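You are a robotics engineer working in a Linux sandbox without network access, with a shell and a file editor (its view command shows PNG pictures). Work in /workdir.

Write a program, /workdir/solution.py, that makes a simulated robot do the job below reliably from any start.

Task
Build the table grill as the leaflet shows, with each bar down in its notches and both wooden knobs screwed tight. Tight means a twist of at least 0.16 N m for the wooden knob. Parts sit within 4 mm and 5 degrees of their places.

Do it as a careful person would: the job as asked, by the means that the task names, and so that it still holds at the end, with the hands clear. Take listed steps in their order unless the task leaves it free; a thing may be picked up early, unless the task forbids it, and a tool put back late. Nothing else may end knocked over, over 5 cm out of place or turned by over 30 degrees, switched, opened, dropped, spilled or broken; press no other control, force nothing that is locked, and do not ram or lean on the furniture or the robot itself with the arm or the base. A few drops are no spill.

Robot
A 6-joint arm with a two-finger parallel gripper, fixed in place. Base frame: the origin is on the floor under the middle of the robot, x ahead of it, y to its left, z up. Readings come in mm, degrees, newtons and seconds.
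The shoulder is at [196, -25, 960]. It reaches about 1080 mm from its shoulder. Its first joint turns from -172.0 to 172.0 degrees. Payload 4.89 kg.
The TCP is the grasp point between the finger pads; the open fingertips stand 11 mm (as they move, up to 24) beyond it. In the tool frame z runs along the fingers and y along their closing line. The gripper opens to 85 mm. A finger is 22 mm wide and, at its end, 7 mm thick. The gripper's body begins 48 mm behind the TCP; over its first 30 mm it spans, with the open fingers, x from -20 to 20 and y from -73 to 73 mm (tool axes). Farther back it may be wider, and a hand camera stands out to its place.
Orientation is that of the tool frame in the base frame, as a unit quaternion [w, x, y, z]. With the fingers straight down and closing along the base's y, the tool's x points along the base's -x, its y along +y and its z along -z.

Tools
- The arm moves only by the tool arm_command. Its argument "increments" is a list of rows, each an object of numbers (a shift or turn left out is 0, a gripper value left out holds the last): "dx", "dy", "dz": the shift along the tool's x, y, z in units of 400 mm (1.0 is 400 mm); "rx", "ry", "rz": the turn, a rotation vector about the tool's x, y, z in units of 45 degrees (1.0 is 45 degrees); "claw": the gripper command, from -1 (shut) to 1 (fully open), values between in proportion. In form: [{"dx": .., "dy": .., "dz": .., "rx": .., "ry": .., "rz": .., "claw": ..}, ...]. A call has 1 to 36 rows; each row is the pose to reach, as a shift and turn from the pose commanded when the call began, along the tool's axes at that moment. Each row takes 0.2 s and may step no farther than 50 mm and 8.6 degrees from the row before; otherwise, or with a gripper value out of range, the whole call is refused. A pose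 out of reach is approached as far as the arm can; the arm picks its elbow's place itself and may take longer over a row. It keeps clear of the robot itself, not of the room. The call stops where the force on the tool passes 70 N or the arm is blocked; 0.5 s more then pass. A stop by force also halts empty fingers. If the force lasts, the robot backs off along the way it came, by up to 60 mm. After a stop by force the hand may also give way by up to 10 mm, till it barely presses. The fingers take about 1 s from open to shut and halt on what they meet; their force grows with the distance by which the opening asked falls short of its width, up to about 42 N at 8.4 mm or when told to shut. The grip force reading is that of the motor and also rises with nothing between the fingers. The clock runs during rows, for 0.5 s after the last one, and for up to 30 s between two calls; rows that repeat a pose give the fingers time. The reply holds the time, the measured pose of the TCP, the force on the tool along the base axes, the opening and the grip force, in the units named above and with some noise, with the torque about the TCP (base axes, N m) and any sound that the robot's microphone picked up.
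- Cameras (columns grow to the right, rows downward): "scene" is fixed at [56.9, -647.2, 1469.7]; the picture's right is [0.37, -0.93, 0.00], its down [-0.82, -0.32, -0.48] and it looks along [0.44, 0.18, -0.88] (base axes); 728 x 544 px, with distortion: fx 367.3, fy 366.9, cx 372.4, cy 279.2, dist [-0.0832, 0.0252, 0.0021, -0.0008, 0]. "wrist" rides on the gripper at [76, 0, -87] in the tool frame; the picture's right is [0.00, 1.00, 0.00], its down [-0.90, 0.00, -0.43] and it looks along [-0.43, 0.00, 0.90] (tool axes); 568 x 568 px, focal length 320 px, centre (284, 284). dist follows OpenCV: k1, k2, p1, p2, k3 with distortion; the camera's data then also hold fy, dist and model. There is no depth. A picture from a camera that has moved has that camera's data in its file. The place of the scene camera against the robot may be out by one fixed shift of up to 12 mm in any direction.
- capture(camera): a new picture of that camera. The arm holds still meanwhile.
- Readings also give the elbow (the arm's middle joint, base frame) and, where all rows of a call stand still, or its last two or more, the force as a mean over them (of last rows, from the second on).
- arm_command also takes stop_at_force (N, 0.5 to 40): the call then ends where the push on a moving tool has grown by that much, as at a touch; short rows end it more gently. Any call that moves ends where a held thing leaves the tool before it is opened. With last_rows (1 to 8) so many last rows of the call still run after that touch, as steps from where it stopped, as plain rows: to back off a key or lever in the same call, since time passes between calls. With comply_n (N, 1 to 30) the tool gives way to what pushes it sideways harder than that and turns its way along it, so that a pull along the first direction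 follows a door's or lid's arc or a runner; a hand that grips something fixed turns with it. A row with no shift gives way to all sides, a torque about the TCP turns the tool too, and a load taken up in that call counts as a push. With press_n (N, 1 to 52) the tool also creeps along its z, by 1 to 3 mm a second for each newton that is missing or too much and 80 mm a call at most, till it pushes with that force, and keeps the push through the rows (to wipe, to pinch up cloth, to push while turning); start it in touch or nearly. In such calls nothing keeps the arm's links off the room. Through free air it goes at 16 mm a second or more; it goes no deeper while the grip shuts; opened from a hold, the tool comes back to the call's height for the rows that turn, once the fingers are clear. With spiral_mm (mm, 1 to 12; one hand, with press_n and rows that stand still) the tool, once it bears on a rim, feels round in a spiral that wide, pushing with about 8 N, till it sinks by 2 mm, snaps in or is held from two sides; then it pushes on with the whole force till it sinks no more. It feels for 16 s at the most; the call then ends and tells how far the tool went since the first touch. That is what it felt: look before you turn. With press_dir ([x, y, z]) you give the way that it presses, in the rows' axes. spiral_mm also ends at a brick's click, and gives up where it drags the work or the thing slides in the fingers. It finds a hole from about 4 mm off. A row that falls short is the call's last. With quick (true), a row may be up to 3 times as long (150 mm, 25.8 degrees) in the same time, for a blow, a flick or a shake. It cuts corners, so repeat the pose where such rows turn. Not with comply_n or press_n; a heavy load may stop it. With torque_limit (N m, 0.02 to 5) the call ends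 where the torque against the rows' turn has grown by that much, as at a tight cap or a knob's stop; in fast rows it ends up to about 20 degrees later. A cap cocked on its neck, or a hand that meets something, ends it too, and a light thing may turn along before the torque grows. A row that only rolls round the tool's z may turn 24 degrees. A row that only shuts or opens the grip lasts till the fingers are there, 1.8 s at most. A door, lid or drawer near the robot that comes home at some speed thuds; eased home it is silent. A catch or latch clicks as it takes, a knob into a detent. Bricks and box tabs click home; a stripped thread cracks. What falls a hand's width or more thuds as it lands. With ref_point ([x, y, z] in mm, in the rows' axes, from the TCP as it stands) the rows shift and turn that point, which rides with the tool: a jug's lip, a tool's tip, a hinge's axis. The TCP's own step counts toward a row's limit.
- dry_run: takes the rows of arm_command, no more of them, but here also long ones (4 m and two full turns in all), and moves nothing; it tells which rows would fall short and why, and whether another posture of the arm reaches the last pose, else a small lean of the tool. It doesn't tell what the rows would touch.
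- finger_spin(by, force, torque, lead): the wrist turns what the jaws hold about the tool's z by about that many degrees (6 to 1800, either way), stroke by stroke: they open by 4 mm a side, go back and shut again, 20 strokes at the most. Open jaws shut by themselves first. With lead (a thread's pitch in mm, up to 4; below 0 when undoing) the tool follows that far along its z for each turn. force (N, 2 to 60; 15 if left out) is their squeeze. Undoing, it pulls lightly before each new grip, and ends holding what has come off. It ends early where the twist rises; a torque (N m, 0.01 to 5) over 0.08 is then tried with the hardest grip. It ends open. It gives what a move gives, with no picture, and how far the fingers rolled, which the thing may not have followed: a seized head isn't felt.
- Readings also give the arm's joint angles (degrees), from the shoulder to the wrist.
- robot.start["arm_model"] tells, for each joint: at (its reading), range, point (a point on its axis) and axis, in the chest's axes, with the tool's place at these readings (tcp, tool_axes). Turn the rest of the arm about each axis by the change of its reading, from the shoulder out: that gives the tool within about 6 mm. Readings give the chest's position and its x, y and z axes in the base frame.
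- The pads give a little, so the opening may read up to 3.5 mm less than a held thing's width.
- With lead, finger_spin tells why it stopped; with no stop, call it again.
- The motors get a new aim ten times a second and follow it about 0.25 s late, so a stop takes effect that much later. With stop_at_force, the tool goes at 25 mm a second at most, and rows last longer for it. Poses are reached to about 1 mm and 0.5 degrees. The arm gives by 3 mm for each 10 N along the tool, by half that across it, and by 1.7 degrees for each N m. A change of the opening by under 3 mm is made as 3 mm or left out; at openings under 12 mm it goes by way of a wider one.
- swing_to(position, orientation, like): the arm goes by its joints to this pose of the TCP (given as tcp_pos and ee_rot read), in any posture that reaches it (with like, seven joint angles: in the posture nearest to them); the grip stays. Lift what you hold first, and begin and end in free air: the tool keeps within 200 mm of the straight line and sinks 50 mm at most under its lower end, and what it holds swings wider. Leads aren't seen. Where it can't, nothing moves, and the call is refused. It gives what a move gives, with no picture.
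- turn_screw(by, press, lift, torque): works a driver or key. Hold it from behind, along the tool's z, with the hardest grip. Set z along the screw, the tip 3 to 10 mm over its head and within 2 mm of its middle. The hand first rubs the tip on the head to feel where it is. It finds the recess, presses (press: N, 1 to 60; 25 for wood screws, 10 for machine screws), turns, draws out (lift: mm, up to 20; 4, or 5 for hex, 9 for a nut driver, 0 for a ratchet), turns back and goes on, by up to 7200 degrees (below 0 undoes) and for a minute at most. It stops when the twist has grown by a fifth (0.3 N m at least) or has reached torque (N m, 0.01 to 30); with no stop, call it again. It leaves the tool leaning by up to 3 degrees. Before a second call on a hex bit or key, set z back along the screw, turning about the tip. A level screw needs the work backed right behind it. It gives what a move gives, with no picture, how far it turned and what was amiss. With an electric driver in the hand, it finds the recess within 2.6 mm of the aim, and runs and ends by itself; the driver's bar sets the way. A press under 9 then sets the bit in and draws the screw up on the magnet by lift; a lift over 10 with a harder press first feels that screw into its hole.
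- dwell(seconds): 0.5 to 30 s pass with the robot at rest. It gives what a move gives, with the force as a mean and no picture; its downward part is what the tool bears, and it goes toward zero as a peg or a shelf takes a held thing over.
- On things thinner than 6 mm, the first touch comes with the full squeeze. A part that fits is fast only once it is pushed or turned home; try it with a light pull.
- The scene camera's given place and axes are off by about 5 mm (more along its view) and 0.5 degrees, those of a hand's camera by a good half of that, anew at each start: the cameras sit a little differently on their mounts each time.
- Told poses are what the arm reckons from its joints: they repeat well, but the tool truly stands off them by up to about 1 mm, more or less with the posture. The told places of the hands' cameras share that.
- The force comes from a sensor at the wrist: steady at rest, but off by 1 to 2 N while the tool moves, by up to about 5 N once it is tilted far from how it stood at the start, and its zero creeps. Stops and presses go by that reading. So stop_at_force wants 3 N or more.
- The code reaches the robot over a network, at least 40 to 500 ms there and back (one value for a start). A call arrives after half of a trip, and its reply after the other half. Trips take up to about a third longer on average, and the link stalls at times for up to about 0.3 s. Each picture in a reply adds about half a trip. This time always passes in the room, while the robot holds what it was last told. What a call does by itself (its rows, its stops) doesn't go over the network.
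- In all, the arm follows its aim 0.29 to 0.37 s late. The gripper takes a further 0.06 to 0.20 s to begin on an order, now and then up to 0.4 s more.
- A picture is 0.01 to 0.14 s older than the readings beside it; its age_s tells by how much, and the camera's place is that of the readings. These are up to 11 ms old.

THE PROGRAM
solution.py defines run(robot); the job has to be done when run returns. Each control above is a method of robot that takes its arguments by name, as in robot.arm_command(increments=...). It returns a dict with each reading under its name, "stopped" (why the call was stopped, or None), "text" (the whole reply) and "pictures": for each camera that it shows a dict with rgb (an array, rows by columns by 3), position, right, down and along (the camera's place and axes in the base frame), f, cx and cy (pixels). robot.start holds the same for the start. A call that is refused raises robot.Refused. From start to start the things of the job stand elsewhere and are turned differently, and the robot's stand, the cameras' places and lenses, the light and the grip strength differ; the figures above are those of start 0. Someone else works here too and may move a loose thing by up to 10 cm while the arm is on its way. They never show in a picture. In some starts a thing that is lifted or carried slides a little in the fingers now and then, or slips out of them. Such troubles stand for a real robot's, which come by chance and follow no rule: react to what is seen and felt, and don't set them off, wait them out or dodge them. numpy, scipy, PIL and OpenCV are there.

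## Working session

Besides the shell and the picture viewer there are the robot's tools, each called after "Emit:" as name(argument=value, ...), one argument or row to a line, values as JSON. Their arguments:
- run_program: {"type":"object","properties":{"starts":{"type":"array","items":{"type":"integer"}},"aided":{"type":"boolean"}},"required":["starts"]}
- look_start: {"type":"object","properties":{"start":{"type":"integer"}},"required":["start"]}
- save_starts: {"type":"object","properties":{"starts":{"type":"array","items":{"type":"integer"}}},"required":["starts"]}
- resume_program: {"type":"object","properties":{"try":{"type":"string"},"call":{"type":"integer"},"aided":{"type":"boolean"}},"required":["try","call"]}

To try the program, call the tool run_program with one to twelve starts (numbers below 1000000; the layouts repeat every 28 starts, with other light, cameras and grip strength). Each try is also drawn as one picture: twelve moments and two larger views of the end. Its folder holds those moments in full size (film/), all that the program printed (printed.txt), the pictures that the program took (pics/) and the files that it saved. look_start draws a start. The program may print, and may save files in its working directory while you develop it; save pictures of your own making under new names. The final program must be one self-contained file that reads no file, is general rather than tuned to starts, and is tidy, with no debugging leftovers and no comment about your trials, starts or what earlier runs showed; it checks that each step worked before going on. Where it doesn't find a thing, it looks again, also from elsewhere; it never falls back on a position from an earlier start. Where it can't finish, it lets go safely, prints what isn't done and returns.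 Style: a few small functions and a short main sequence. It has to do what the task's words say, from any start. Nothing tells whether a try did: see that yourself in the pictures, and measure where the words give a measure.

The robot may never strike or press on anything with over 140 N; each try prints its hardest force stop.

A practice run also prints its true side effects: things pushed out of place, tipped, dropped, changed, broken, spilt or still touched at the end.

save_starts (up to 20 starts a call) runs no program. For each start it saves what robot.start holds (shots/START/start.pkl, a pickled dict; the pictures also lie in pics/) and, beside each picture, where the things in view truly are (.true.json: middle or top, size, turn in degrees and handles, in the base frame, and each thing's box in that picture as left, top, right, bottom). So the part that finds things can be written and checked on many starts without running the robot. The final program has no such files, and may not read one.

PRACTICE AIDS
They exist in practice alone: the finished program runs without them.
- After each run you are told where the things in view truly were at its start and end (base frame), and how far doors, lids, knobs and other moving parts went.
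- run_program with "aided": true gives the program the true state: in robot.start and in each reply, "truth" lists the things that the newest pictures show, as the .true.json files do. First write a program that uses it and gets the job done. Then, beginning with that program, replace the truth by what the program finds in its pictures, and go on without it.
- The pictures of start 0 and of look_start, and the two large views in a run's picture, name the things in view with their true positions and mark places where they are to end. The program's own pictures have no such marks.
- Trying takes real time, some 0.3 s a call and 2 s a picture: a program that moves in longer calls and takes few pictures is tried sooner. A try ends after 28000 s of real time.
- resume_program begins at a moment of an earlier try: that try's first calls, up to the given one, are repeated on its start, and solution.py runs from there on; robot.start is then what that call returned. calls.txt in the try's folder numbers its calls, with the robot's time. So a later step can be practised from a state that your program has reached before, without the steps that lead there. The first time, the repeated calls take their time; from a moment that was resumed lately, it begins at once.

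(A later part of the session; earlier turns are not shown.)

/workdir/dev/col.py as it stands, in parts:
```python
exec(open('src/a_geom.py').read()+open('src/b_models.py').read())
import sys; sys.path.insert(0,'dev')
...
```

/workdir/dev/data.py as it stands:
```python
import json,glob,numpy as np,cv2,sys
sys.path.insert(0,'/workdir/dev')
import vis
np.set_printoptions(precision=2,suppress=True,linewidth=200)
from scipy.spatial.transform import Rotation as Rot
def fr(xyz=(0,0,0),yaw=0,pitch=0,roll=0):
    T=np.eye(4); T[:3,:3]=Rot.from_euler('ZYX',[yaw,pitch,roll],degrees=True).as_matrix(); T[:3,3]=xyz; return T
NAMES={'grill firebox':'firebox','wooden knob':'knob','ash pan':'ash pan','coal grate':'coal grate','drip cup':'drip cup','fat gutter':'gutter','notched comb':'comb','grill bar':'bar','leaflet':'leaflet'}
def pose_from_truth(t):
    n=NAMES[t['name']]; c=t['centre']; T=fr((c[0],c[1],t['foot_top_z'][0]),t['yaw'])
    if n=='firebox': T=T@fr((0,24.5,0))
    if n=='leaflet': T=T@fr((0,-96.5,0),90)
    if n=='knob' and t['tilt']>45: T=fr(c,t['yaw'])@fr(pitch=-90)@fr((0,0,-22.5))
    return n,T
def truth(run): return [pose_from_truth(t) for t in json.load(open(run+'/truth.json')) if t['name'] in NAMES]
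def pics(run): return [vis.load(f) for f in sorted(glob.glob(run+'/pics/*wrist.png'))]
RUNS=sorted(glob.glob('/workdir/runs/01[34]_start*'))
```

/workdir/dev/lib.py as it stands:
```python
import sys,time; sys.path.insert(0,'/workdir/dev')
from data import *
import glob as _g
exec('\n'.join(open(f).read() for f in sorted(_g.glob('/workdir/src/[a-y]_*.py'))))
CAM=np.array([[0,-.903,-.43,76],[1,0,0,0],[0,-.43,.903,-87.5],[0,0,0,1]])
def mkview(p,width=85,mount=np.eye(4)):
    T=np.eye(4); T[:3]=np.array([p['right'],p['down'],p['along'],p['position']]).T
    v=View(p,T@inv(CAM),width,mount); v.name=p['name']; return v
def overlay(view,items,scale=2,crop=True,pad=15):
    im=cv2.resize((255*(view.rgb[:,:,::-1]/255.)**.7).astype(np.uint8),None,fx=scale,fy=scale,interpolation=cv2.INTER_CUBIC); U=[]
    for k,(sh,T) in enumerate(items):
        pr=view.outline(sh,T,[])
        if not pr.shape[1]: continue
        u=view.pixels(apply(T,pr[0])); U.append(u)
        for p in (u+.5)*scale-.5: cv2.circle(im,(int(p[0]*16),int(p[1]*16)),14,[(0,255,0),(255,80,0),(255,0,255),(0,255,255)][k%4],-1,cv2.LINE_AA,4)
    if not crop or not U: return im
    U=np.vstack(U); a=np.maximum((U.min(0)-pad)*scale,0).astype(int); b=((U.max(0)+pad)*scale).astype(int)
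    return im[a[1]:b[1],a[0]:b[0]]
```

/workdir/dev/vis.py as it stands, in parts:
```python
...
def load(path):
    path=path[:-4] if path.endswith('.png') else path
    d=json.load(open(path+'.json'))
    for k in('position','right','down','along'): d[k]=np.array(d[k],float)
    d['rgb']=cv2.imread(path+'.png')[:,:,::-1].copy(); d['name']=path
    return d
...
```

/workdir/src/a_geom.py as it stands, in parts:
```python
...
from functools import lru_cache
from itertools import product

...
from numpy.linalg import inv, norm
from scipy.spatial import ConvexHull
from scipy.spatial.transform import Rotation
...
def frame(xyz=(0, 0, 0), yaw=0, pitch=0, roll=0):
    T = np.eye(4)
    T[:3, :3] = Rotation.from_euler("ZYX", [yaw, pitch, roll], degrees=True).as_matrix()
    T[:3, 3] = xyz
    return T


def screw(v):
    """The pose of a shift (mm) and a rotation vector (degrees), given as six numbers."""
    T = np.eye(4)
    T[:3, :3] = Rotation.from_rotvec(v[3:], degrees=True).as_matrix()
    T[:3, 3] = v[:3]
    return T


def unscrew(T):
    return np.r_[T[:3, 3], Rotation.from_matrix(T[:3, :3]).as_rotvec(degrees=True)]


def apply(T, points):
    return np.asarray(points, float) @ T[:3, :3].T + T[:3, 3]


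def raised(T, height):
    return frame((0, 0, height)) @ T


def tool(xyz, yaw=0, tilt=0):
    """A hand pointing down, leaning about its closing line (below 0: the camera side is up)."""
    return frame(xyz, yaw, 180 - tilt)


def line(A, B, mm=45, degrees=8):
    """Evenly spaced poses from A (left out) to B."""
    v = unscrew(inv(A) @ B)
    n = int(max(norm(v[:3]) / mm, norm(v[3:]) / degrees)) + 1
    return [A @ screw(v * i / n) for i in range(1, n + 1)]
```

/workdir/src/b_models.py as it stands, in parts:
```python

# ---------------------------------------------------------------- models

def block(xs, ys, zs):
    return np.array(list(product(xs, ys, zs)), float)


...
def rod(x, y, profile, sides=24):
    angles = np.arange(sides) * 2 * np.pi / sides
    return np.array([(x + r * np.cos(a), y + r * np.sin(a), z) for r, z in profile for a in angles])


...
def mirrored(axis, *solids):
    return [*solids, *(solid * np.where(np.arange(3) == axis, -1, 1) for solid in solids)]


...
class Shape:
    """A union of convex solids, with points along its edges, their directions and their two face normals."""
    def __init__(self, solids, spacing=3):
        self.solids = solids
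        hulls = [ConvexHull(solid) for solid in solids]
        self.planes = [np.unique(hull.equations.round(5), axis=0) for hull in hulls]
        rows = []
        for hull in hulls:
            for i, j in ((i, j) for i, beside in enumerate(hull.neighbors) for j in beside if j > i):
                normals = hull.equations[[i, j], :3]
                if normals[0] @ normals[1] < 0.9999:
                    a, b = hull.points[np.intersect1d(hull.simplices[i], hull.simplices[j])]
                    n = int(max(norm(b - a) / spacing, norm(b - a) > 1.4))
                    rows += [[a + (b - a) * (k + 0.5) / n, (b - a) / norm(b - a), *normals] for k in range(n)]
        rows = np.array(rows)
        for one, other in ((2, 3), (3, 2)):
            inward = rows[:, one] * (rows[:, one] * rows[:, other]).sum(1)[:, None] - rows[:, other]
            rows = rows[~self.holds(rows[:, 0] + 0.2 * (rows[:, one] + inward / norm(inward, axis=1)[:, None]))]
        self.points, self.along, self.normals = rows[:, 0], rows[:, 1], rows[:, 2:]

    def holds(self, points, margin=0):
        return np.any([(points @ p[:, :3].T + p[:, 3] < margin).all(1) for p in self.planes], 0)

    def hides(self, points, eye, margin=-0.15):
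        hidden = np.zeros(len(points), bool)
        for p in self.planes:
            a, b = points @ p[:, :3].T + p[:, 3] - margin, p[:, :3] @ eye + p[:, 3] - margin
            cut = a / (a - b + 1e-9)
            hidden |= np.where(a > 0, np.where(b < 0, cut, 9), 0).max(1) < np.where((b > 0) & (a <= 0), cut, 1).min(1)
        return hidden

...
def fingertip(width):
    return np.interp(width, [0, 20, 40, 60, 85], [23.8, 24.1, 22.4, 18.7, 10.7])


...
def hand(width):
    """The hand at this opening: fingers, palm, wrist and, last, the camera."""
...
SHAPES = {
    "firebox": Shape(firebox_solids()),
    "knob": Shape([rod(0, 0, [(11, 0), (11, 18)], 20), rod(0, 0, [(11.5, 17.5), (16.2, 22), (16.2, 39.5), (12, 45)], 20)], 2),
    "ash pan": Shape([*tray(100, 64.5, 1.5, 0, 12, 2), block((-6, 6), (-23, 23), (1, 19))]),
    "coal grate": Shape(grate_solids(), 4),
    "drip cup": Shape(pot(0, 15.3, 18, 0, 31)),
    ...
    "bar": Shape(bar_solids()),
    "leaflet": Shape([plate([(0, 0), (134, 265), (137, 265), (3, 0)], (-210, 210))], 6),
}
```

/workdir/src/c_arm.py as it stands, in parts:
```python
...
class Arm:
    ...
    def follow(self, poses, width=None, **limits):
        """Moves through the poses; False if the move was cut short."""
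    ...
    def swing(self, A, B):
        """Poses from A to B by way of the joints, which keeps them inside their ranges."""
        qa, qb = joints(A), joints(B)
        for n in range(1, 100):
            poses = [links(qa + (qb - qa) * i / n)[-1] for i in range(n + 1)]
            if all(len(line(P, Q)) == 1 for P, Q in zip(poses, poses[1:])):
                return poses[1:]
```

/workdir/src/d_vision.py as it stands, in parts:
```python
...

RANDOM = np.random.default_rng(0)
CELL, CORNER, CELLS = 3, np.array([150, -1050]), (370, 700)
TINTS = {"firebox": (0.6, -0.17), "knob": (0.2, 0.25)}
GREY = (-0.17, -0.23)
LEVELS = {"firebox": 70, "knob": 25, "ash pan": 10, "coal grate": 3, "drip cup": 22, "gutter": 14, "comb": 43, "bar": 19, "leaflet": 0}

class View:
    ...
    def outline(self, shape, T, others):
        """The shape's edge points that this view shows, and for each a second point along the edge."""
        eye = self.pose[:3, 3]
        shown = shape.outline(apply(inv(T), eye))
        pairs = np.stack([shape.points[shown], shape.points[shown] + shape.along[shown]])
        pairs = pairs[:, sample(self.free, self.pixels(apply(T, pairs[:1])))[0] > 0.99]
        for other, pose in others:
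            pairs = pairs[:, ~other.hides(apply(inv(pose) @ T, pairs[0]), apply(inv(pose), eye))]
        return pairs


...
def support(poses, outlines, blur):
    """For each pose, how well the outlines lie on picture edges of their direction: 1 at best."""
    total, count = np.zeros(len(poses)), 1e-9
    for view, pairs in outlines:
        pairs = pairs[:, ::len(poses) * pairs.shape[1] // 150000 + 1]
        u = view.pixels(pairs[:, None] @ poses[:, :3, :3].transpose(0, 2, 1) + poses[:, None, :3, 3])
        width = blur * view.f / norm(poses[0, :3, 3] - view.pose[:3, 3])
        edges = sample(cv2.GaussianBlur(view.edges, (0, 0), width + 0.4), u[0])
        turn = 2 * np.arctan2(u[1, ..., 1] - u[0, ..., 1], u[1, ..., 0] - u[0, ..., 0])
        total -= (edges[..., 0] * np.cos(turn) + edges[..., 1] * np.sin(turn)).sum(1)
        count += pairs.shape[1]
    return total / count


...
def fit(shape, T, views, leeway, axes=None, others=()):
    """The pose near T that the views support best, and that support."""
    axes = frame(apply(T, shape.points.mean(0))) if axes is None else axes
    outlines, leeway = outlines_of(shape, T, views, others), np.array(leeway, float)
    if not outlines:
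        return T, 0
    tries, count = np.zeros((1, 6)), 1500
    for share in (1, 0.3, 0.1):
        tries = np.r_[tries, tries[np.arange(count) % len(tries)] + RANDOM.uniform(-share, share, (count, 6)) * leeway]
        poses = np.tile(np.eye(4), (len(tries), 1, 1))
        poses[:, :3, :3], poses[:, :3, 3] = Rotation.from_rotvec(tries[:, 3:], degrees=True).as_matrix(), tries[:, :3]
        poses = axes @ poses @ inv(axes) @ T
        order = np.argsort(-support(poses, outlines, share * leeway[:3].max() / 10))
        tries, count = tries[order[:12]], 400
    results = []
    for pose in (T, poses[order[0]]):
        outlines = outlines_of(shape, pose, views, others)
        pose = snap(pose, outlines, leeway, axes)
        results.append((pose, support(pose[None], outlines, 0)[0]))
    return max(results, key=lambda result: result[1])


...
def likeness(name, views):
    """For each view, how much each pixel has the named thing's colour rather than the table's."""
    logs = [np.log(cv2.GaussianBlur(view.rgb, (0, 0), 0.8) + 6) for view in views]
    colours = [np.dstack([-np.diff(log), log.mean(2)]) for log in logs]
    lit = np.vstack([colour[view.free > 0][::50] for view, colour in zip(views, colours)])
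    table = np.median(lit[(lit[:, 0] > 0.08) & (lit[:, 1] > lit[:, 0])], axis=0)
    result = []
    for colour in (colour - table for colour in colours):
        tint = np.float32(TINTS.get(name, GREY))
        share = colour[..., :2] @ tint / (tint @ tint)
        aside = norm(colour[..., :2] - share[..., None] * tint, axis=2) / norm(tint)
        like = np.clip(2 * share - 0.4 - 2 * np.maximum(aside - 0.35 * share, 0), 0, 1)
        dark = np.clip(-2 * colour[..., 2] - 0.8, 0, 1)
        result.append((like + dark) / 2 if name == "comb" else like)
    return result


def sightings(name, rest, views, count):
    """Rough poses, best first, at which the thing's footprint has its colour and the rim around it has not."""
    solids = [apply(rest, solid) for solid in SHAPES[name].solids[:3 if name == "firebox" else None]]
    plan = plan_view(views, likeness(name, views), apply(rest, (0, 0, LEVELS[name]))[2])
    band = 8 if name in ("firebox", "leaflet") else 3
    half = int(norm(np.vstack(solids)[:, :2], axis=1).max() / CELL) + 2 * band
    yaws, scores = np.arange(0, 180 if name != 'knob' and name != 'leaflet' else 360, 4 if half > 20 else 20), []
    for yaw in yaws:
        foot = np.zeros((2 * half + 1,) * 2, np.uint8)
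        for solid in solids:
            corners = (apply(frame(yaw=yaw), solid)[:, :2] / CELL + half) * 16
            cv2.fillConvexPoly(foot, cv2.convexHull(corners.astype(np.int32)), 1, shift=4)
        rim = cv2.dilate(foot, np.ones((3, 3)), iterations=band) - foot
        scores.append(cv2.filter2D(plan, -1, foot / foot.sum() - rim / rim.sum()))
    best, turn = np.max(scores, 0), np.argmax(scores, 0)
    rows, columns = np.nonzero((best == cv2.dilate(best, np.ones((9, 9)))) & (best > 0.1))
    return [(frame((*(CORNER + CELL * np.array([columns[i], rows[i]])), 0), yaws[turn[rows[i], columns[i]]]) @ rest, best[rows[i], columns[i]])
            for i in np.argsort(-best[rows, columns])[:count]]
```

View /workdir/dev/t.png

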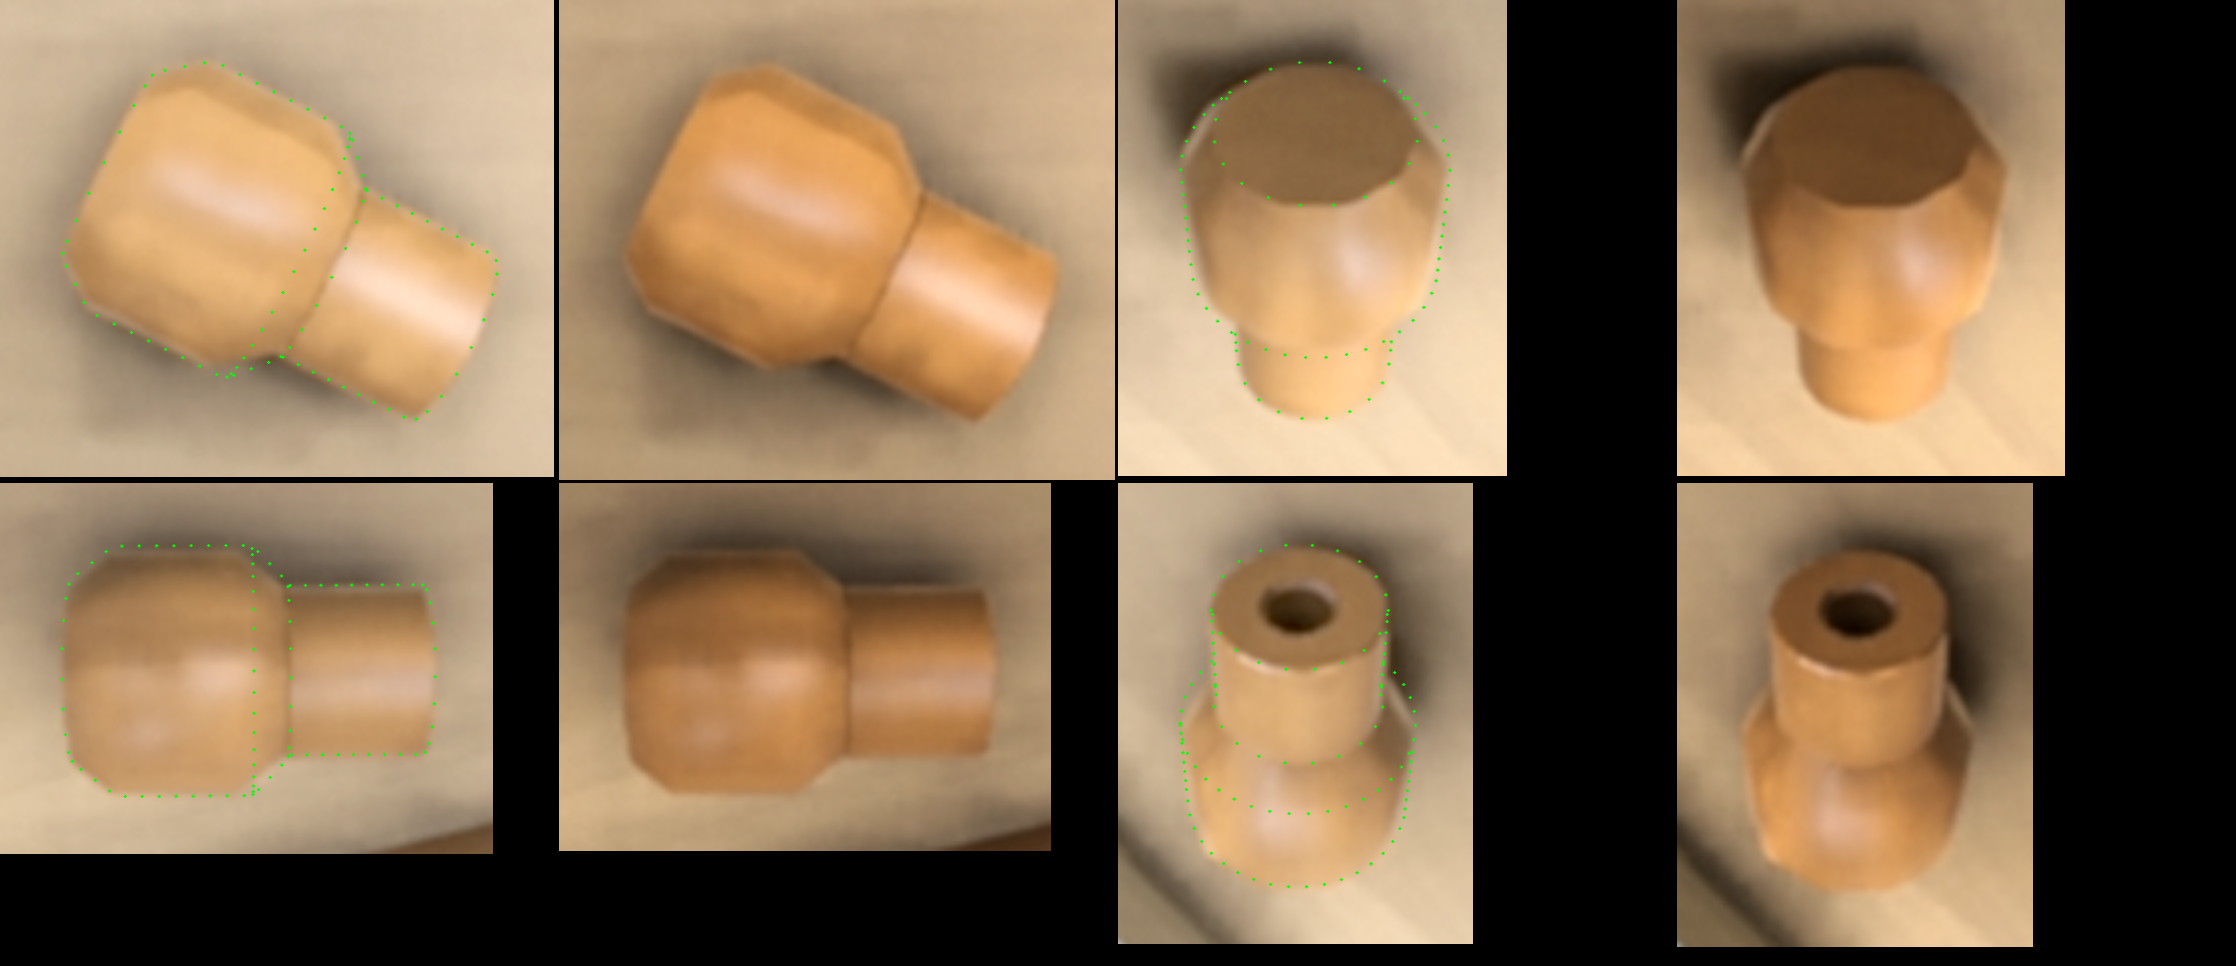

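```bash
cd /workdir; cat > dev/ex5.py <<'EOF'

def run(robot):
    np.set_printoptions(precision=2,suppress=True,linewidth=200)
    a=Arm(robot); T=tool((840,100,930),90); f=open('log.txt','w')
    def go(tag,poses,**k):
        a.follow(poses,**k); print(tag,a.reply['time'],np.round(a.pose[:3,3]-T[:3,3],2),np.round(unscrew(inv(T)@a.pose)[3:],2),a.reply['wrist_force'],file=f)
    go('swing',a.swing(a.aim,T))
    for i in range(3): go('same',[T])
    robot.dwell(seconds=2); go('same',[T]*3)
    for i in range(1,9): go('x%.2f'%(i*.25),[frame((i*.25,0,0))@T])
    for i in range(1,7): go('y%.2f'%(i*.25),[frame((2,i*.25,0))@T])
    go('back',[T])
    for i in range(1,7): go('z-%d'%(i*3),[raised(T,-3*i)])
    for i in range(3):
        go('up',[T]); go('guard',line(T,raised(T,-20),2),stop_at_force=5)
EOF
cat src/a_geom.py src/c_arm.py dev/ex5.py > solution.py
```

```text
(no output)
```

Emit:
run_program(
  starts=[2],
  aided=true,
)

```text
start 2: the program ran to its end; ended at 41 s after 33 calls; force stops 0; side effects: none; picture: runs/015_start2/film.png
truly, at the start (base frame, mm): grill firebox middle [880.0, 50.0, 793.0], turned -90.0 degrees; ash pan middle [772.0, 366.0, 759.0], turned 90.0 degrees; coal grate middle [995.0, 420.0, 760.0], turned -14.0 degrees; notched comb middle [685.0, 45.0, 781.0], turned -94.0 degrees; notched comb middle [723.0, 43.0, 781.0], turned -94.0 degrees; grill bar middle [931.0, -174.0, 791.0], turned -94.0 degrees; grill bar middle [928.0, -212.0, 791.0], turned -94.0 degrees; grill bar middle [926.0, -250.0, 791.0], turned -94.0 degrees; grill bar middle [924.0, -288.0, 791.0], turned -94.0 degrees; grill bar middle [921.0, -326.0, 791.0], turned -94.0 degrees; grill bar middle [919.0, -363.0, 791.0], turned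 -94.0 degrees; drip cup middle [762.0, -178.0, 765.0], turned 147.0 degrees; fat gutter middle [669.0, -231.0, 759.0], turned -87.0 degrees; wooden knob middle [780.0, -328.0, 766.0], turned 27.0 degrees; wooden knob middle [804.0, -458.0, 766.0], turned -60.0 degrees
truly, at the end (base frame, mm): grill firebox middle [880.0, 50.0, 793.0], turned -90.0 degrees; ash pan middle [772.0, 366.0, 759.0], turned 90.0 degrees; coal grate middle [995.0, 420.0, 760.0], turned -14.0 degrees; notched comb middle [685.0, 45.0, 781.0], turned -94.0 degrees; notched comb middle [723.0, 43.0, 781.0], turned -94.0 degrees; grill bar middle [931.0, -174.0, 791.0], turned -94.0 degrees; grill bar middle [928.0, -212.0, 791.0], turned -94.0 degrees; grill bar middle [926.0, -250.0, 791.0], turned -94.0 degrees; grill bar middle [924.0, -288.0, 791.0], turned -94.0 degrees; grill bar middle [921.0, -326.0, 791.0], turned -94.0 degrees; grill bar middle [919.0, -363.0, 791.0], turned -94.0 degrees; drip cup middle [762.0, -178.0, 765.0], turned 147.0 degrees; fat gutter middle [669.0, -231.0, 759.0], turned -87.0 degrees; wooden knob middle [780.0, -328.0, 766.0], turned 27.0 degrees; wooden knob middle [804.0, -458.0, 766.0], turned -60.0 degrees; comb stand middle [704.0, 44.0, 758.0], turned -94.0 degrees
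```

```bash
cd /workdir; cat runs/015_start2/log.txt
```

```text
swing 3.3 [ 0.6 -0.2 -0.2] [-0.24  0.08 -0.  ] [-0.5, 0.0, -0.6]
same 4.2 [ 0.1  0.1 -0.1] [-0.08  0.08  0.08] [0.2, -0.2, -0.4]
same 5.2 [ 0.1  0.1 -0.1] [-0.08  0.08  0.08] [-0.1, 0.0, -0.2]
same 6.1 [ 0.1  0.1 -0.1] [-0.08  0.08  0.08] [-0.2, 0.1, -0.1]
same 10.1 [ 0.1  0.1 -0.1] [-0.08  0.08  0.08] [0.0, -0.1, -0.3]
x0.25 11.0 [ 0.1  0.1 -0.1] [-0.08  0.08  0.08] [0.1, -0.1, -0.2]
x0.50 11.9 [ 0.1  0.1 -0.1] [-0.08  0.08  0.08] [-0.1, -0.1, -0.2]
x0.75 12.9 [ 0.1  0.1 -0.1] [-0.08  0.08  0.08] [-0.1, 0.3, -0.2]
x1.00 13.8 [ 1.  -0.4 -0.1] [-0.08  0.08  0.08] [0.1, 0.0, -0.2]
x1.25 14.8 [1.5 0.5 0. ] [-0.08  0.08  0.08] [0.3, 0.0, 0.2]
x1.50 15.7 [1.6 0.5 0. ] [-0.08  0.08  0.08] [-0.1, 0.0, -0.2]
x1.75 16.6 [1.6 0.5 0. ] [-0.08  0.08  0.08] [0.1, -0.2, 0.0]
x2.00 17.6 [1.6 0.5 0. ] [-0.08  0.08  0.08] [0.3, -0.2, -0.1]
y0.25 18.5 [1.6 0.5 0. ] [-0.08  0.08  0.08] [0.1, 0.0, -0.2]
y0.50 19.4 [1.6 0.4 0. ] [-0.08  0.08  0.08] [0.2, 0.1, -0.3]
y0.75 20.4 [1.6 0.5 0. ] [-0.08  0.08  0.08] [0.2, -0.2, -0.1]
y1.00 21.3 [ 1.8  1.2 -0.1] [-0.24  0.08  0.16] [-0.1, -0.2, -0.7]
y1.25 22.2 [1.8 1.2 0. ] [-0.08  0.08  0.08] [-0.1, -0.2, -0.8]
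y1.50 23.2 [1.8 1.2 0. ] [-0.08  0.08  0.08] [-0.5, 0.0, -0.7]
back 24.1 [-0.2  0.  -0.1] [-0.08  0.08  0.08] [-0.1, -0.2, -0.6]
z-3 25.1 [-0.2  0.  -3.1] [-0.24  0.08  0.16] [-0.2, 0.0, 0.0]
z-6 26.0 [-0.4 -0.2 -6.3] [-0.24  0.08  0.16] [0.0, 0.0, 0.1]
z-9 26.9 [-0.2  0.  -9.1] [-0.08  0.08  0.08] [0.0, -0.1, -0.3]
z-12 27.9 [ -0.1  -0.1 -12.1] [-0.08  0.08  0.08] [-0.5, -0.1, 0.1]
z-15 28.8 [ -0.2  -0.1 -15.4] [-0.08  0.08  0.08] [-0.3, 0.0, 0.0]
z-18 29.8 [ -0.1  -0.3 -18.3] [-0.24  0.08  0.16] [-0.4, 0.6, 0.6]
up 30.7 [-0.3 -0.2  0.6] [-0.08  0.08  0.08] [-0.1, 0.4, -0.6]
guard 33.6 [ -0.2  -0.2 -20.3] [-0.24  0.08  0.16] [-0.7, 0.0, 0.2]
up 34.6 [ 0.2 -0.2  0.2] [-0.08  0.08  0.08] [-0.1, 0.1, 0.2]
guard 37.5 [  0.   -0.3 -19.8] [-0.24  0.08  0.16] [-0.3, 0.1, -0.2]
up 38.4 [ 0.  -0.4 -0.2] [-0.08  0.08  0.08] [-0.5, 0.2, -0.2]
guard 41.4 [ -0.3  -0.6 -19.8] [-0.24  0.08  0.16] [-0.8, -0.7, 0.1]
```

```bash
cd /workdir; python3 - <<'EOF'
s=open('src/b_models.py').read()
s=s.replace('''        self.points, self.along, self.normals = rows[:, 0], rows[:, 1], rows[:, 2:]

    def holds(self, points, margin=0):
        return np.any([(points @ p[:, :3].T + p[:, 3] < margin).all(1) for p in self.planes], 0)
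''','''        self.points, self.along, self.normals = rows[:, 0], rows[:, 1], rows[:, 2:]
        self.rarity = ((self.along @ self.along.T) ** 8).mean(1) ** -0.5
        self.middle = (self.points.min(0) + self.points.max(0)) / 2
        faces = np.vstack([hull.points[hull.simplices] for hull in hulls])
        areas = norm(np.cross(faces[:, 1] - faces[:, 0], faces[:, 2] - faces[:, 0]), axis=1) / 2
        faces = np.repeat(faces, (areas / 150).astype(int), axis=0)
        self.skin = np.r_[self.points, (RANDOM.dirichlet([1, 1, 1], len(faces))[..., None] * faces).sum(1)]

    def distance(self, points):
        """How far at least each point lies outside the shape."""
        return np.min([(points @ p[:, :3].T + p[:, 3]).max(1) for p in self.planes], 0)
''')
s=s.replace("rows = rows[~self.holds(rows[:, 0] + 0.2 * (rows[:, one] + inward / norm(inward, axis=1)[:, None]))]","rows = rows[self.distance(rows[:, 0] + 0.2 * (rows[:, one] + inward / norm(inward, axis=1)[:, None])) > 0]")
s=s.replace('''Shape([rod(0, 0, [(11, 0), (11, 18)], 20), rod(0, 0, [(11.5, 17.5), (16.2, 22), (16.2, 39.5), (12, 45)], 20)], 2),''','''Shape([rod(0, 0, [(11, 0), (11, 18)]), rod(0, 0, [(11.2, 17.3), (16, 23.2), (16, 39.5), (12, 45)]),
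                   rod(0, 0, [(4.6, -0.3), (4.6, 1)], 12)], 2),''')
s=s.replace('''(-210, 210))], 6),
}''','''(-210, 210))], 6),
    "rack": Shape(mirrored(1, block((-126, 126), (46, 68), (0, 51))), 6),
    "stand": Shape([block((-75, 75), (-33, 33), (0, 17))], 6),
}''')
s=s.replace('''# ---------------------------------------------------------------- models
''','''# ---------------------------------------------------------------- models

RANDOM = np.random.default_rng(0)

''')
open('src/b_models.py','w').write(s)
s=open('src/d_vision.py').read()
s=s.replace('RANDOM = np.random.default_rng(0)\n','')
s=s.replace('''        """The shape's edge points that this view shows, and for each a second point along the edge."""''','''        """The shape's edge points that this view shows, each with a second point along its edge:
        the farther off, the rarer and so the more telling that direction is."""''')
s=s.replace("shape.points[shown] + shape.along[shown]])","(shape.points + shape.along * shape.rarity[:, None])[shown]])")
s=s.replace('''    total, count = np.zeros(len(poses)), 1e-9''','''    total, weight = np.zeros(len(poses)), 1e-9''')
s=s.replace('''        total -= (edges[..., 0] * np.cos(turn) + edges[..., 1] * np.sin(turn)).sum(1)
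        count += pairs.shape[1]
    return total / count''','''        length = norm(u[1, 0] - u[0, 0], axis=1)
        total -= (edges[..., 0] * np.cos(turn) + edges[..., 1] * np.sin(turn)) @ length
        weight += length.sum()
    return total / weight''')
s=s.replace("axes = frame(apply(T, shape.points.mean(0))) if axes is None else axes","axes = frame(apply(T, shape.middle)) if axes is None else axes")
s=s.replace('''result.append((like + dark) / 2 if name == "comb" else like)''','''result.append(dark if name == "comb" else like)''')
s=s.replace('''        rim = cv2.dilate(foot,''','''        foot = cv2.dilate(foot, np.ones((3, 3)), iterations=3 * (name == "comb"))
        rim = cv2.dilate(foot,''')
s=s.replace("/ CELL) + 2 * band","/ CELL) + 2 * band + 4").replace('"comb": 43,','"comb": 30,')
s=s.replace("4 if half > 20 else 20","4 if half > 30 else 20")
open('src/d_vision.py','w').write(s)
EOF
cat > src/c_arm.py <<'EOF'

# ---------------------------------------------------------------- arm

SHOULDER = np.array([60, 0, 960])
UPPER_ARM, FOREARM, SIDE, WRIST, TOOL = 425, 392, 134, 100, 242
FLIP = frame(pitch=180)


def bearing(T):
    return np.degrees(np.arctan2(T[1, 3], T[0, 3] - SHOULDER[0]))


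def outward(T, distance):
    """T, shifted away from the robot."""
    return frame(apply(frame(yaw=bearing(T)), (distance, 0, 0))) @ T


def links(q):
    """The frames of the forearm's start and end, of the wrist and of the TCP at joint angles q."""
    elbow = frame(SHOULDER, q[0], q[1]) @ frame((0, 0, UPPER_ARM), pitch=q[2])
    end = elbow @ frame((0, 0, FOREARM), pitch=-q[3])
    wrist = end @ frame((WRIST, SIDE, 0), roll=90 - q[4])
    return elbow, end, wrist, wrist @ frame((0, 0, -TOOL), -q[5]) @ FLIP


def joints(T, slack=0):
    """The joint angles that reach T with the elbow up and at least 6 degrees less slack to spare, or None."""
    x, y, z = T[:3, 3] - TOOL * T[:3, 2] - SHOULDER
    out = np.sqrt(max(x * x + y * y - SIDE ** 2, 1))
    turn = np.degrees(np.arctan2(y, x) - np.arctan2(SIDE, out))
    pitch, roll, spin = Rotation.from_matrix((frame(yaw=-turn) @ T @ FLIP)[:3, :3]).as_euler("YXZ", degrees=True)
    out, z = out - WRIST * np.cos(np.radians(pitch)), z + WRIST * np.sin(np.radians(pitch))
    bend = np.arccos(np.clip((out ** 2 + z ** 2 - UPPER_ARM ** 2 - FOREARM ** 2) / (2 * UPPER_ARM * FOREARM), -1, 1))
    lift = np.arctan2(out, z) - np.arctan2(FOREARM * np.sin(bend), UPPER_ARM + FOREARM * np.cos(bend))
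    lift, bend = np.degrees([lift, bend])
    if min(bend - 13, 145 - bend, pitch + 90, 45 - pitch, 66 - abs(roll), 165 - abs(spin)) > -slack:
        return np.array([turn, lift, bend, lift + bend - pitch, 90 - roll, -spin])


def drawn_in(T):
    """T, moved towards the robot until it is in reach, or None."""
    return next((P for P in (outward(T, -d) for d in range(0, 300, 5)) if joints(P) is not None), None)


def swing(A, B):
    """Poses from A to B by way of the joints, which keeps them inside their ranges."""
    start, goal = joints(A, 90), joints(B, 90)
    n = 1
    while True:
        poses = [links(q)[-1] for q in np.linspace(start, goal, n + 1)]
        if all(len(line(P, Q)) == 1 for P, Q in zip(poses, poses[1:])):
            return poses[1:]
        n += 1 + n // 8


class Arm:
    """Keeps track of the commanded pose, from which the robot counts each call's rows."""

    def __init__(self, robot):
        self.robot, self.width = robot, 85
        self.note(robot.start, 1)

    def note(self, reply, trust):
        w, x, y, z = reply["ee_rot"]
        self.reply, self.pose = reply, frame(reply["tcp_pos"])
        self.pose[:3, :3] = Rotation.from_quat([x, y, z, w]).as_matrix()
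        self.aim = self.pose if trust == 1 else self.aim @ screw(trust * unscrew(inv(self.aim) @ self.pose))

    def follow(self, poses, width=None, **limits):
        """Moves through the poses; False if the move was cut short."""
        self.width = self.width if width is None else width
        poses = [*poses, poses[-1]]
        while poses:
            steps = [unscrew(inv(self.aim) @ T) for T in poses[:36]]
            steps = steps[:next((i for i, step in enumerate(steps) if norm(step[3:]) > 170), 36)]
            rows = [dict(zip(("dx", "dy", "dz", "rx", "ry", "rz"), (step / np.repeat([400, 45], 3)).tolist()),
                         claw=self.width / 42.5 - 1) for step in steps]
            reply = self.robot.arm_command(increments=rows, **limits)
            self.aim, poses = poses[len(rows) - 1], poses[len(rows):]
            if reply["stopped"] or "out of reach" in reply["text"]:
                self.note(reply, 1)
                return False
            self.note(reply, 0 if limits or poses else 0.4)
        return True

    def move(self, T, width=None):
        return self.follow(line(self.aim, T), width)

    def feel(self, T, force=5):
        """Moves slowly to T, or until the hand meets something."""
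        return self.follow(line(self.aim, T, 2.5, 1), stop_at_force=force)

    def grip(self, width):
        self.follow([self.aim], width)
        return self.reply["opening"]
EOF
cat > src/e_plan.py <<'EOF'

# ---------------------------------------------------------------- grasps

LEANS = (0, 10, -10, 20, -20, -30, -38, -45, -52)
SLOPE = np.degrees(np.arctan2(74.4 - 69, 100))


def grasp(tip, across_width, play, yaw=0, tilt=0, cost=0):
    """A grasp in a part's frame with the fingertips' lowest edge at tip, opening by play beyond the part's width."""
    lift = 11 * abs(np.sin(np.radians(tilt))) if tip[2] < 8 else 0
    T = tool(np.add(tip, (0, 0, lift)), yaw, tilt) @ frame((0, 0, -fingertip(across_width)))
    return SimpleNamespace(pose=T, width=across_width, opening=across_width + play, cost=cost)


GRASPS = {
    "knob": [grasp((0, 0, 20), 32, 18)] + [grasp((8 * np.sin(np.radians(tilt)), 0, 31 - 8 * np.cos(np.radians(tilt))), 32, play, 0, tilt, 20 - play)
                                           for tilt in (-60, -70, -52) for play in (18, 10)],
    "ash pan": [grasp((0, 0, 4.5), 12, 16, 90, tilt) for tilt in LEANS] + [grasp((0, 0, 4.5), 46, 14, 0, tilt, 10) for tilt in LEANS],
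    "coal grate": [grasp((0, 0, 6.5), 14.4, 16, 90, tilt) for tilt in LEANS] + [grasp((0, 0, 6.5), 39, 14, 0, tilt, 10) for tilt in LEANS],
    "drip cup": [grasp((0, 0, 16 + abs(tilt) / 6), 36, 14, 0, tilt) for tilt in LEANS[:6]],
    "gutter": [grasp((x, 0, 5.5), 22, 8, 0, tilt, abs(x) / 2) for x in (0, 25, -25, -50, -70) for tilt in LEANS[:7]],
    "comb": [grasp((x, 0, 28), 4, 10, 0, tilt, abs(x) / 2) for x in (0, 38, -38) for tilt in LEANS[:5]],
    "bar": [grasp((0, y, 10 - abs(tilt) / 8), 24.4, 6, 90, tilt, abs(y) / 2) for y in (0, 20, -20) for tilt in LEANS[:6]],
    "firebox": [grasp((0, 68.5, 68), 3, 11)],
}
STEPS = [
    *(("knob", frame((x, 0, 74))) for x in (-157.8, 157.8)),
    ("ash pan", frame((0, 0, 32))),
    ("coal grate", frame((0, 0, 53))),
    ("drip cup", frame((0, -95.5, 24))),
    ("gutter", frame((0, -96.6, 68))),
    ("comb", frame((0, 50, 63.4))),
    ("comb", frame((0, -50, 58))),
    *(("bar", frame((x, 0, 91), roll=SLOPE)) for x in (-95, -57, -19, 19, 57, 95)),
]


def turns(name):
    """The turns about its upright axis that leave a part looking the same."""
    return [frame(yaw=yaw) for yaw in range(0, 360, 15 if name in ("knob", "drip cup") else 180)]


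def clearance(T, width, obstacles, level):
    """The least gap between the hand or the wrist at T and the obstacle points or the table."""
    q = joints(T, 7)
    if q is None:
        return -99
    elbow, end, wrist, _ = links(q)
    bones = np.r_[np.linspace(elbow[:3, 3], end[:3, 3], 9)[4:], apply(end, [(0, -10, 0), (0, 60, 0), (-25, SIDE, 0), (40, SIDE, 0)]),
                  apply(wrist, [(0, 0, 25), (0, 0, -30)])]
    near = apply(inv(T), obstacles)
    near = near[norm(near - (0, 0, -60), axis=1) < 150]
    low = bones[bones[:, 2] < obstacles[:, 2].max() + 70]
    gaps = [hand(round(width)).distance(near), apply(T, hand(round(width)).points)[:, 2] - level, bones[:, 2] - level - 55,
            cdist(low, obstacles[::5]).ravel() - 55]
    return np.concatenate(gaps).min()


def over(T, level):
    """The pose at carrying height above T."""
    return drawn_in(raised(T, max(level + 195 - T[2, 3], 0)))


def before(T, level):
    """The pose at carrying height from which the hand points at T."""
    return drawn_in(T @ frame((0, 0, max(level + 195 - T[2, 3], 0) / min(T[2, 2], -0.4))))


def approach_cost(T, width, lift, obstacles, level):
    """How awkward it is to come down to the hand pose T from lift above it; infinite if that can't be done."""
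    if T[2, 2] > -0.3 or joints(T) is None or joints(raised(T, lift)) is None or before(T, level) is None:
        return np.inf
    path = [T, raised(T, lift / 2), *line(raised(T, lift), before(T, level), 60)]
    gap = min(clearance(P, width, obstacles, level) for P in path)
    lean, slant = np.degrees([np.arccos(-T[2, 2] * 0.99999), abs(np.arcsin(T[2, 1]))])
    return np.inf if gap < 0.5 else lean + 3 * slant + 3 * max(10 - gap, 0) + abs(joints(T)[5]) / 20


def lift_of(seat):
    """How far above its seat a part hangs clear of the firebox and of what is on it."""
    return max(96 - seat[2, 3], 32)


def plan(name, start, goal, lift, obstacles, level, grasps=None):
    """The least awkward grasp that works at both ends: the grasp and the hand poses there, or None."""
    best, result = np.inf, None
    for g in grasps or GRASPS[name]:
        total, ends = g.cost, []
        for pose, height in ((start, 32), (goal, lift)):
            options = [pose @ turn @ g.pose for turn in turns(name)] if total < best else []
            costs = [approach_cost(T, g.opening, height, obstacles, level) for T in options]
            total += min(costs, default=np.inf)
            ends += [options[np.argmin(costs)]] if costs else []
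        if total < best:
            best, result = total, (g, *ends)
    return result
EOF
sed -i 's/^from itertools import product/from itertools import product\nfrom types import SimpleNamespace/; s/^from scipy.spatial import ConvexHull/from scipy.spatial import ConvexHull\nfrom scipy.spatial.distance import cdist/' src/a_geom.py
cat > dev/p1.py <<'EOF'
from lib import *
def layout(s):
    t=json.load(open(f'/workdir/shots/{s}/pics/000_scene.true.json'))['things']
    th=[pose_from_truth(x) for x in t if x['name'] in NAMES and x['name']!='leaflet']
    B=[T for n,T in th if n=='firebox'][0]
    for n,m,z in(('rack','bar',30),('stand','comb',6)):
        P=[T for k,T in th if k==m]; T=P[0].copy(); T[:3,3]=np.mean([p[:3,3] for p in P],0)-(0,0,z); th.append((n,T))
    return th,B
def cloud(th): return np.vstack([apply(T,SHAPES[n].skin) for n,T in th])
def job(s):
    th,B=layout(s); t=time.time()
    th=[x for x in th if x[0] not in('knob','ash pan')]+[('knob',B@frame((x,0,66))) for x in(-158,158)]
    G=[T for n,T in th if n=='coal grate'][0]; obs=cloud(th); out=f'{s} r={np.hypot(G[0,3]-60,G[1,3]):.0f} '
    for twist in (0,10,20,30):
        best=(np.inf,)
        for g in GRASPS['coal grate']:
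          for sg in({-1,1} if twist else {1}):
            for turn in turns('coal grate'):
                T=G@turn@frame(yaw=sg*twist)@g.pose
                c=approach_cost(T,g.opening+twist/2,32,obs,750)
                if c<best[0]: best=(c,g.width,np.degrees(np.arccos(-T[2,2])),clearance(T,g.opening,cloud([x for x in th if x[0]!='coal grate']),750))
        out+=f'| tw{twist} '+' '.join('%.0f'%b for b in best)
        if best[0]<np.inf: break
    return out+f' t={time.time()-t:.1f}'
if __name__=='__main__':
    from multiprocessing import Pool
    print('\n'.join(Pool(2).map(job,range(28))))
EOF
export OMP_NUM_THREADS=1 OPENBLAS_NUM_THREADS=1; cd dev; python3 p1.py
```

```text
0 r=1066 | tw0 inf| tw10 inf| tw20 inf| tw30 inf t=0.0
1 r=1051 | tw0 66 39 38 3 t=0.0
2 r=1025 | tw0 64 39 38 8 t=0.1
3 r=983 | tw0 42 14 20 7 t=0.1
4 r=936 | tw0 30 39 10 9 t=0.1
5 r=1011 | tw0 inf| tw10 59 14 30 7 t=0.1
6 r=1000 | tw0 38 39 20 9 t=0.0
7 r=990 | tw0 41 14 20 7 t=0.1
8 r=919 | tw0 32 14 10 7 t=0.2
9 r=984 | tw0 53 39 30 9 t=0.1
10 r=883 | tw0 21 14 0 7 t=0.2
11 r=985 | tw0 39 39 20 9 t=0.1
12 r=967 | tw0 43 14 20 7 t=0.1
13 r=991 | tw0 56 14 30 7 t=0.1
14 r=1056 | tw0 inf| tw10 inf| tw20 80 14 45 1 t=0.1
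15 r=910 | tw0 23 14 0 7 t=0.2
16 r=1024 | tw0 inf| tw10 inf| tw20 54 39 30 9 t=0.1
17 r=1042 | tw0 inf| tw10 inf| tw20 67 14 38 7 t=0.1
18 r=1035 | tw0 inf| tw10 59 14 30 7 t=0.1
19 r=925 | tw0 30 39 10 9 t=0.0
20 r=841 | tw0 22 14 0 7 t=0.2
21 r=1002 | tw0 41 14 20 7 t=0.0
22 r=1060 | tw0 inf| tw10 75 14 45 2 t=0.0
23 r=1012 | tw0 55 14 30 7 t=0.1
24 r=1059 | tw0 inf| tw10 inf| tw20 inf| tw30 64 39 38 8 t=0.2
25 r=935 | tw0 32 14 10 7 t=0.2
26 r=1014 | tw0 56 14 30 7 t=0.1
27 r=971 | tw0 42 14 20 7 t=0.1
```

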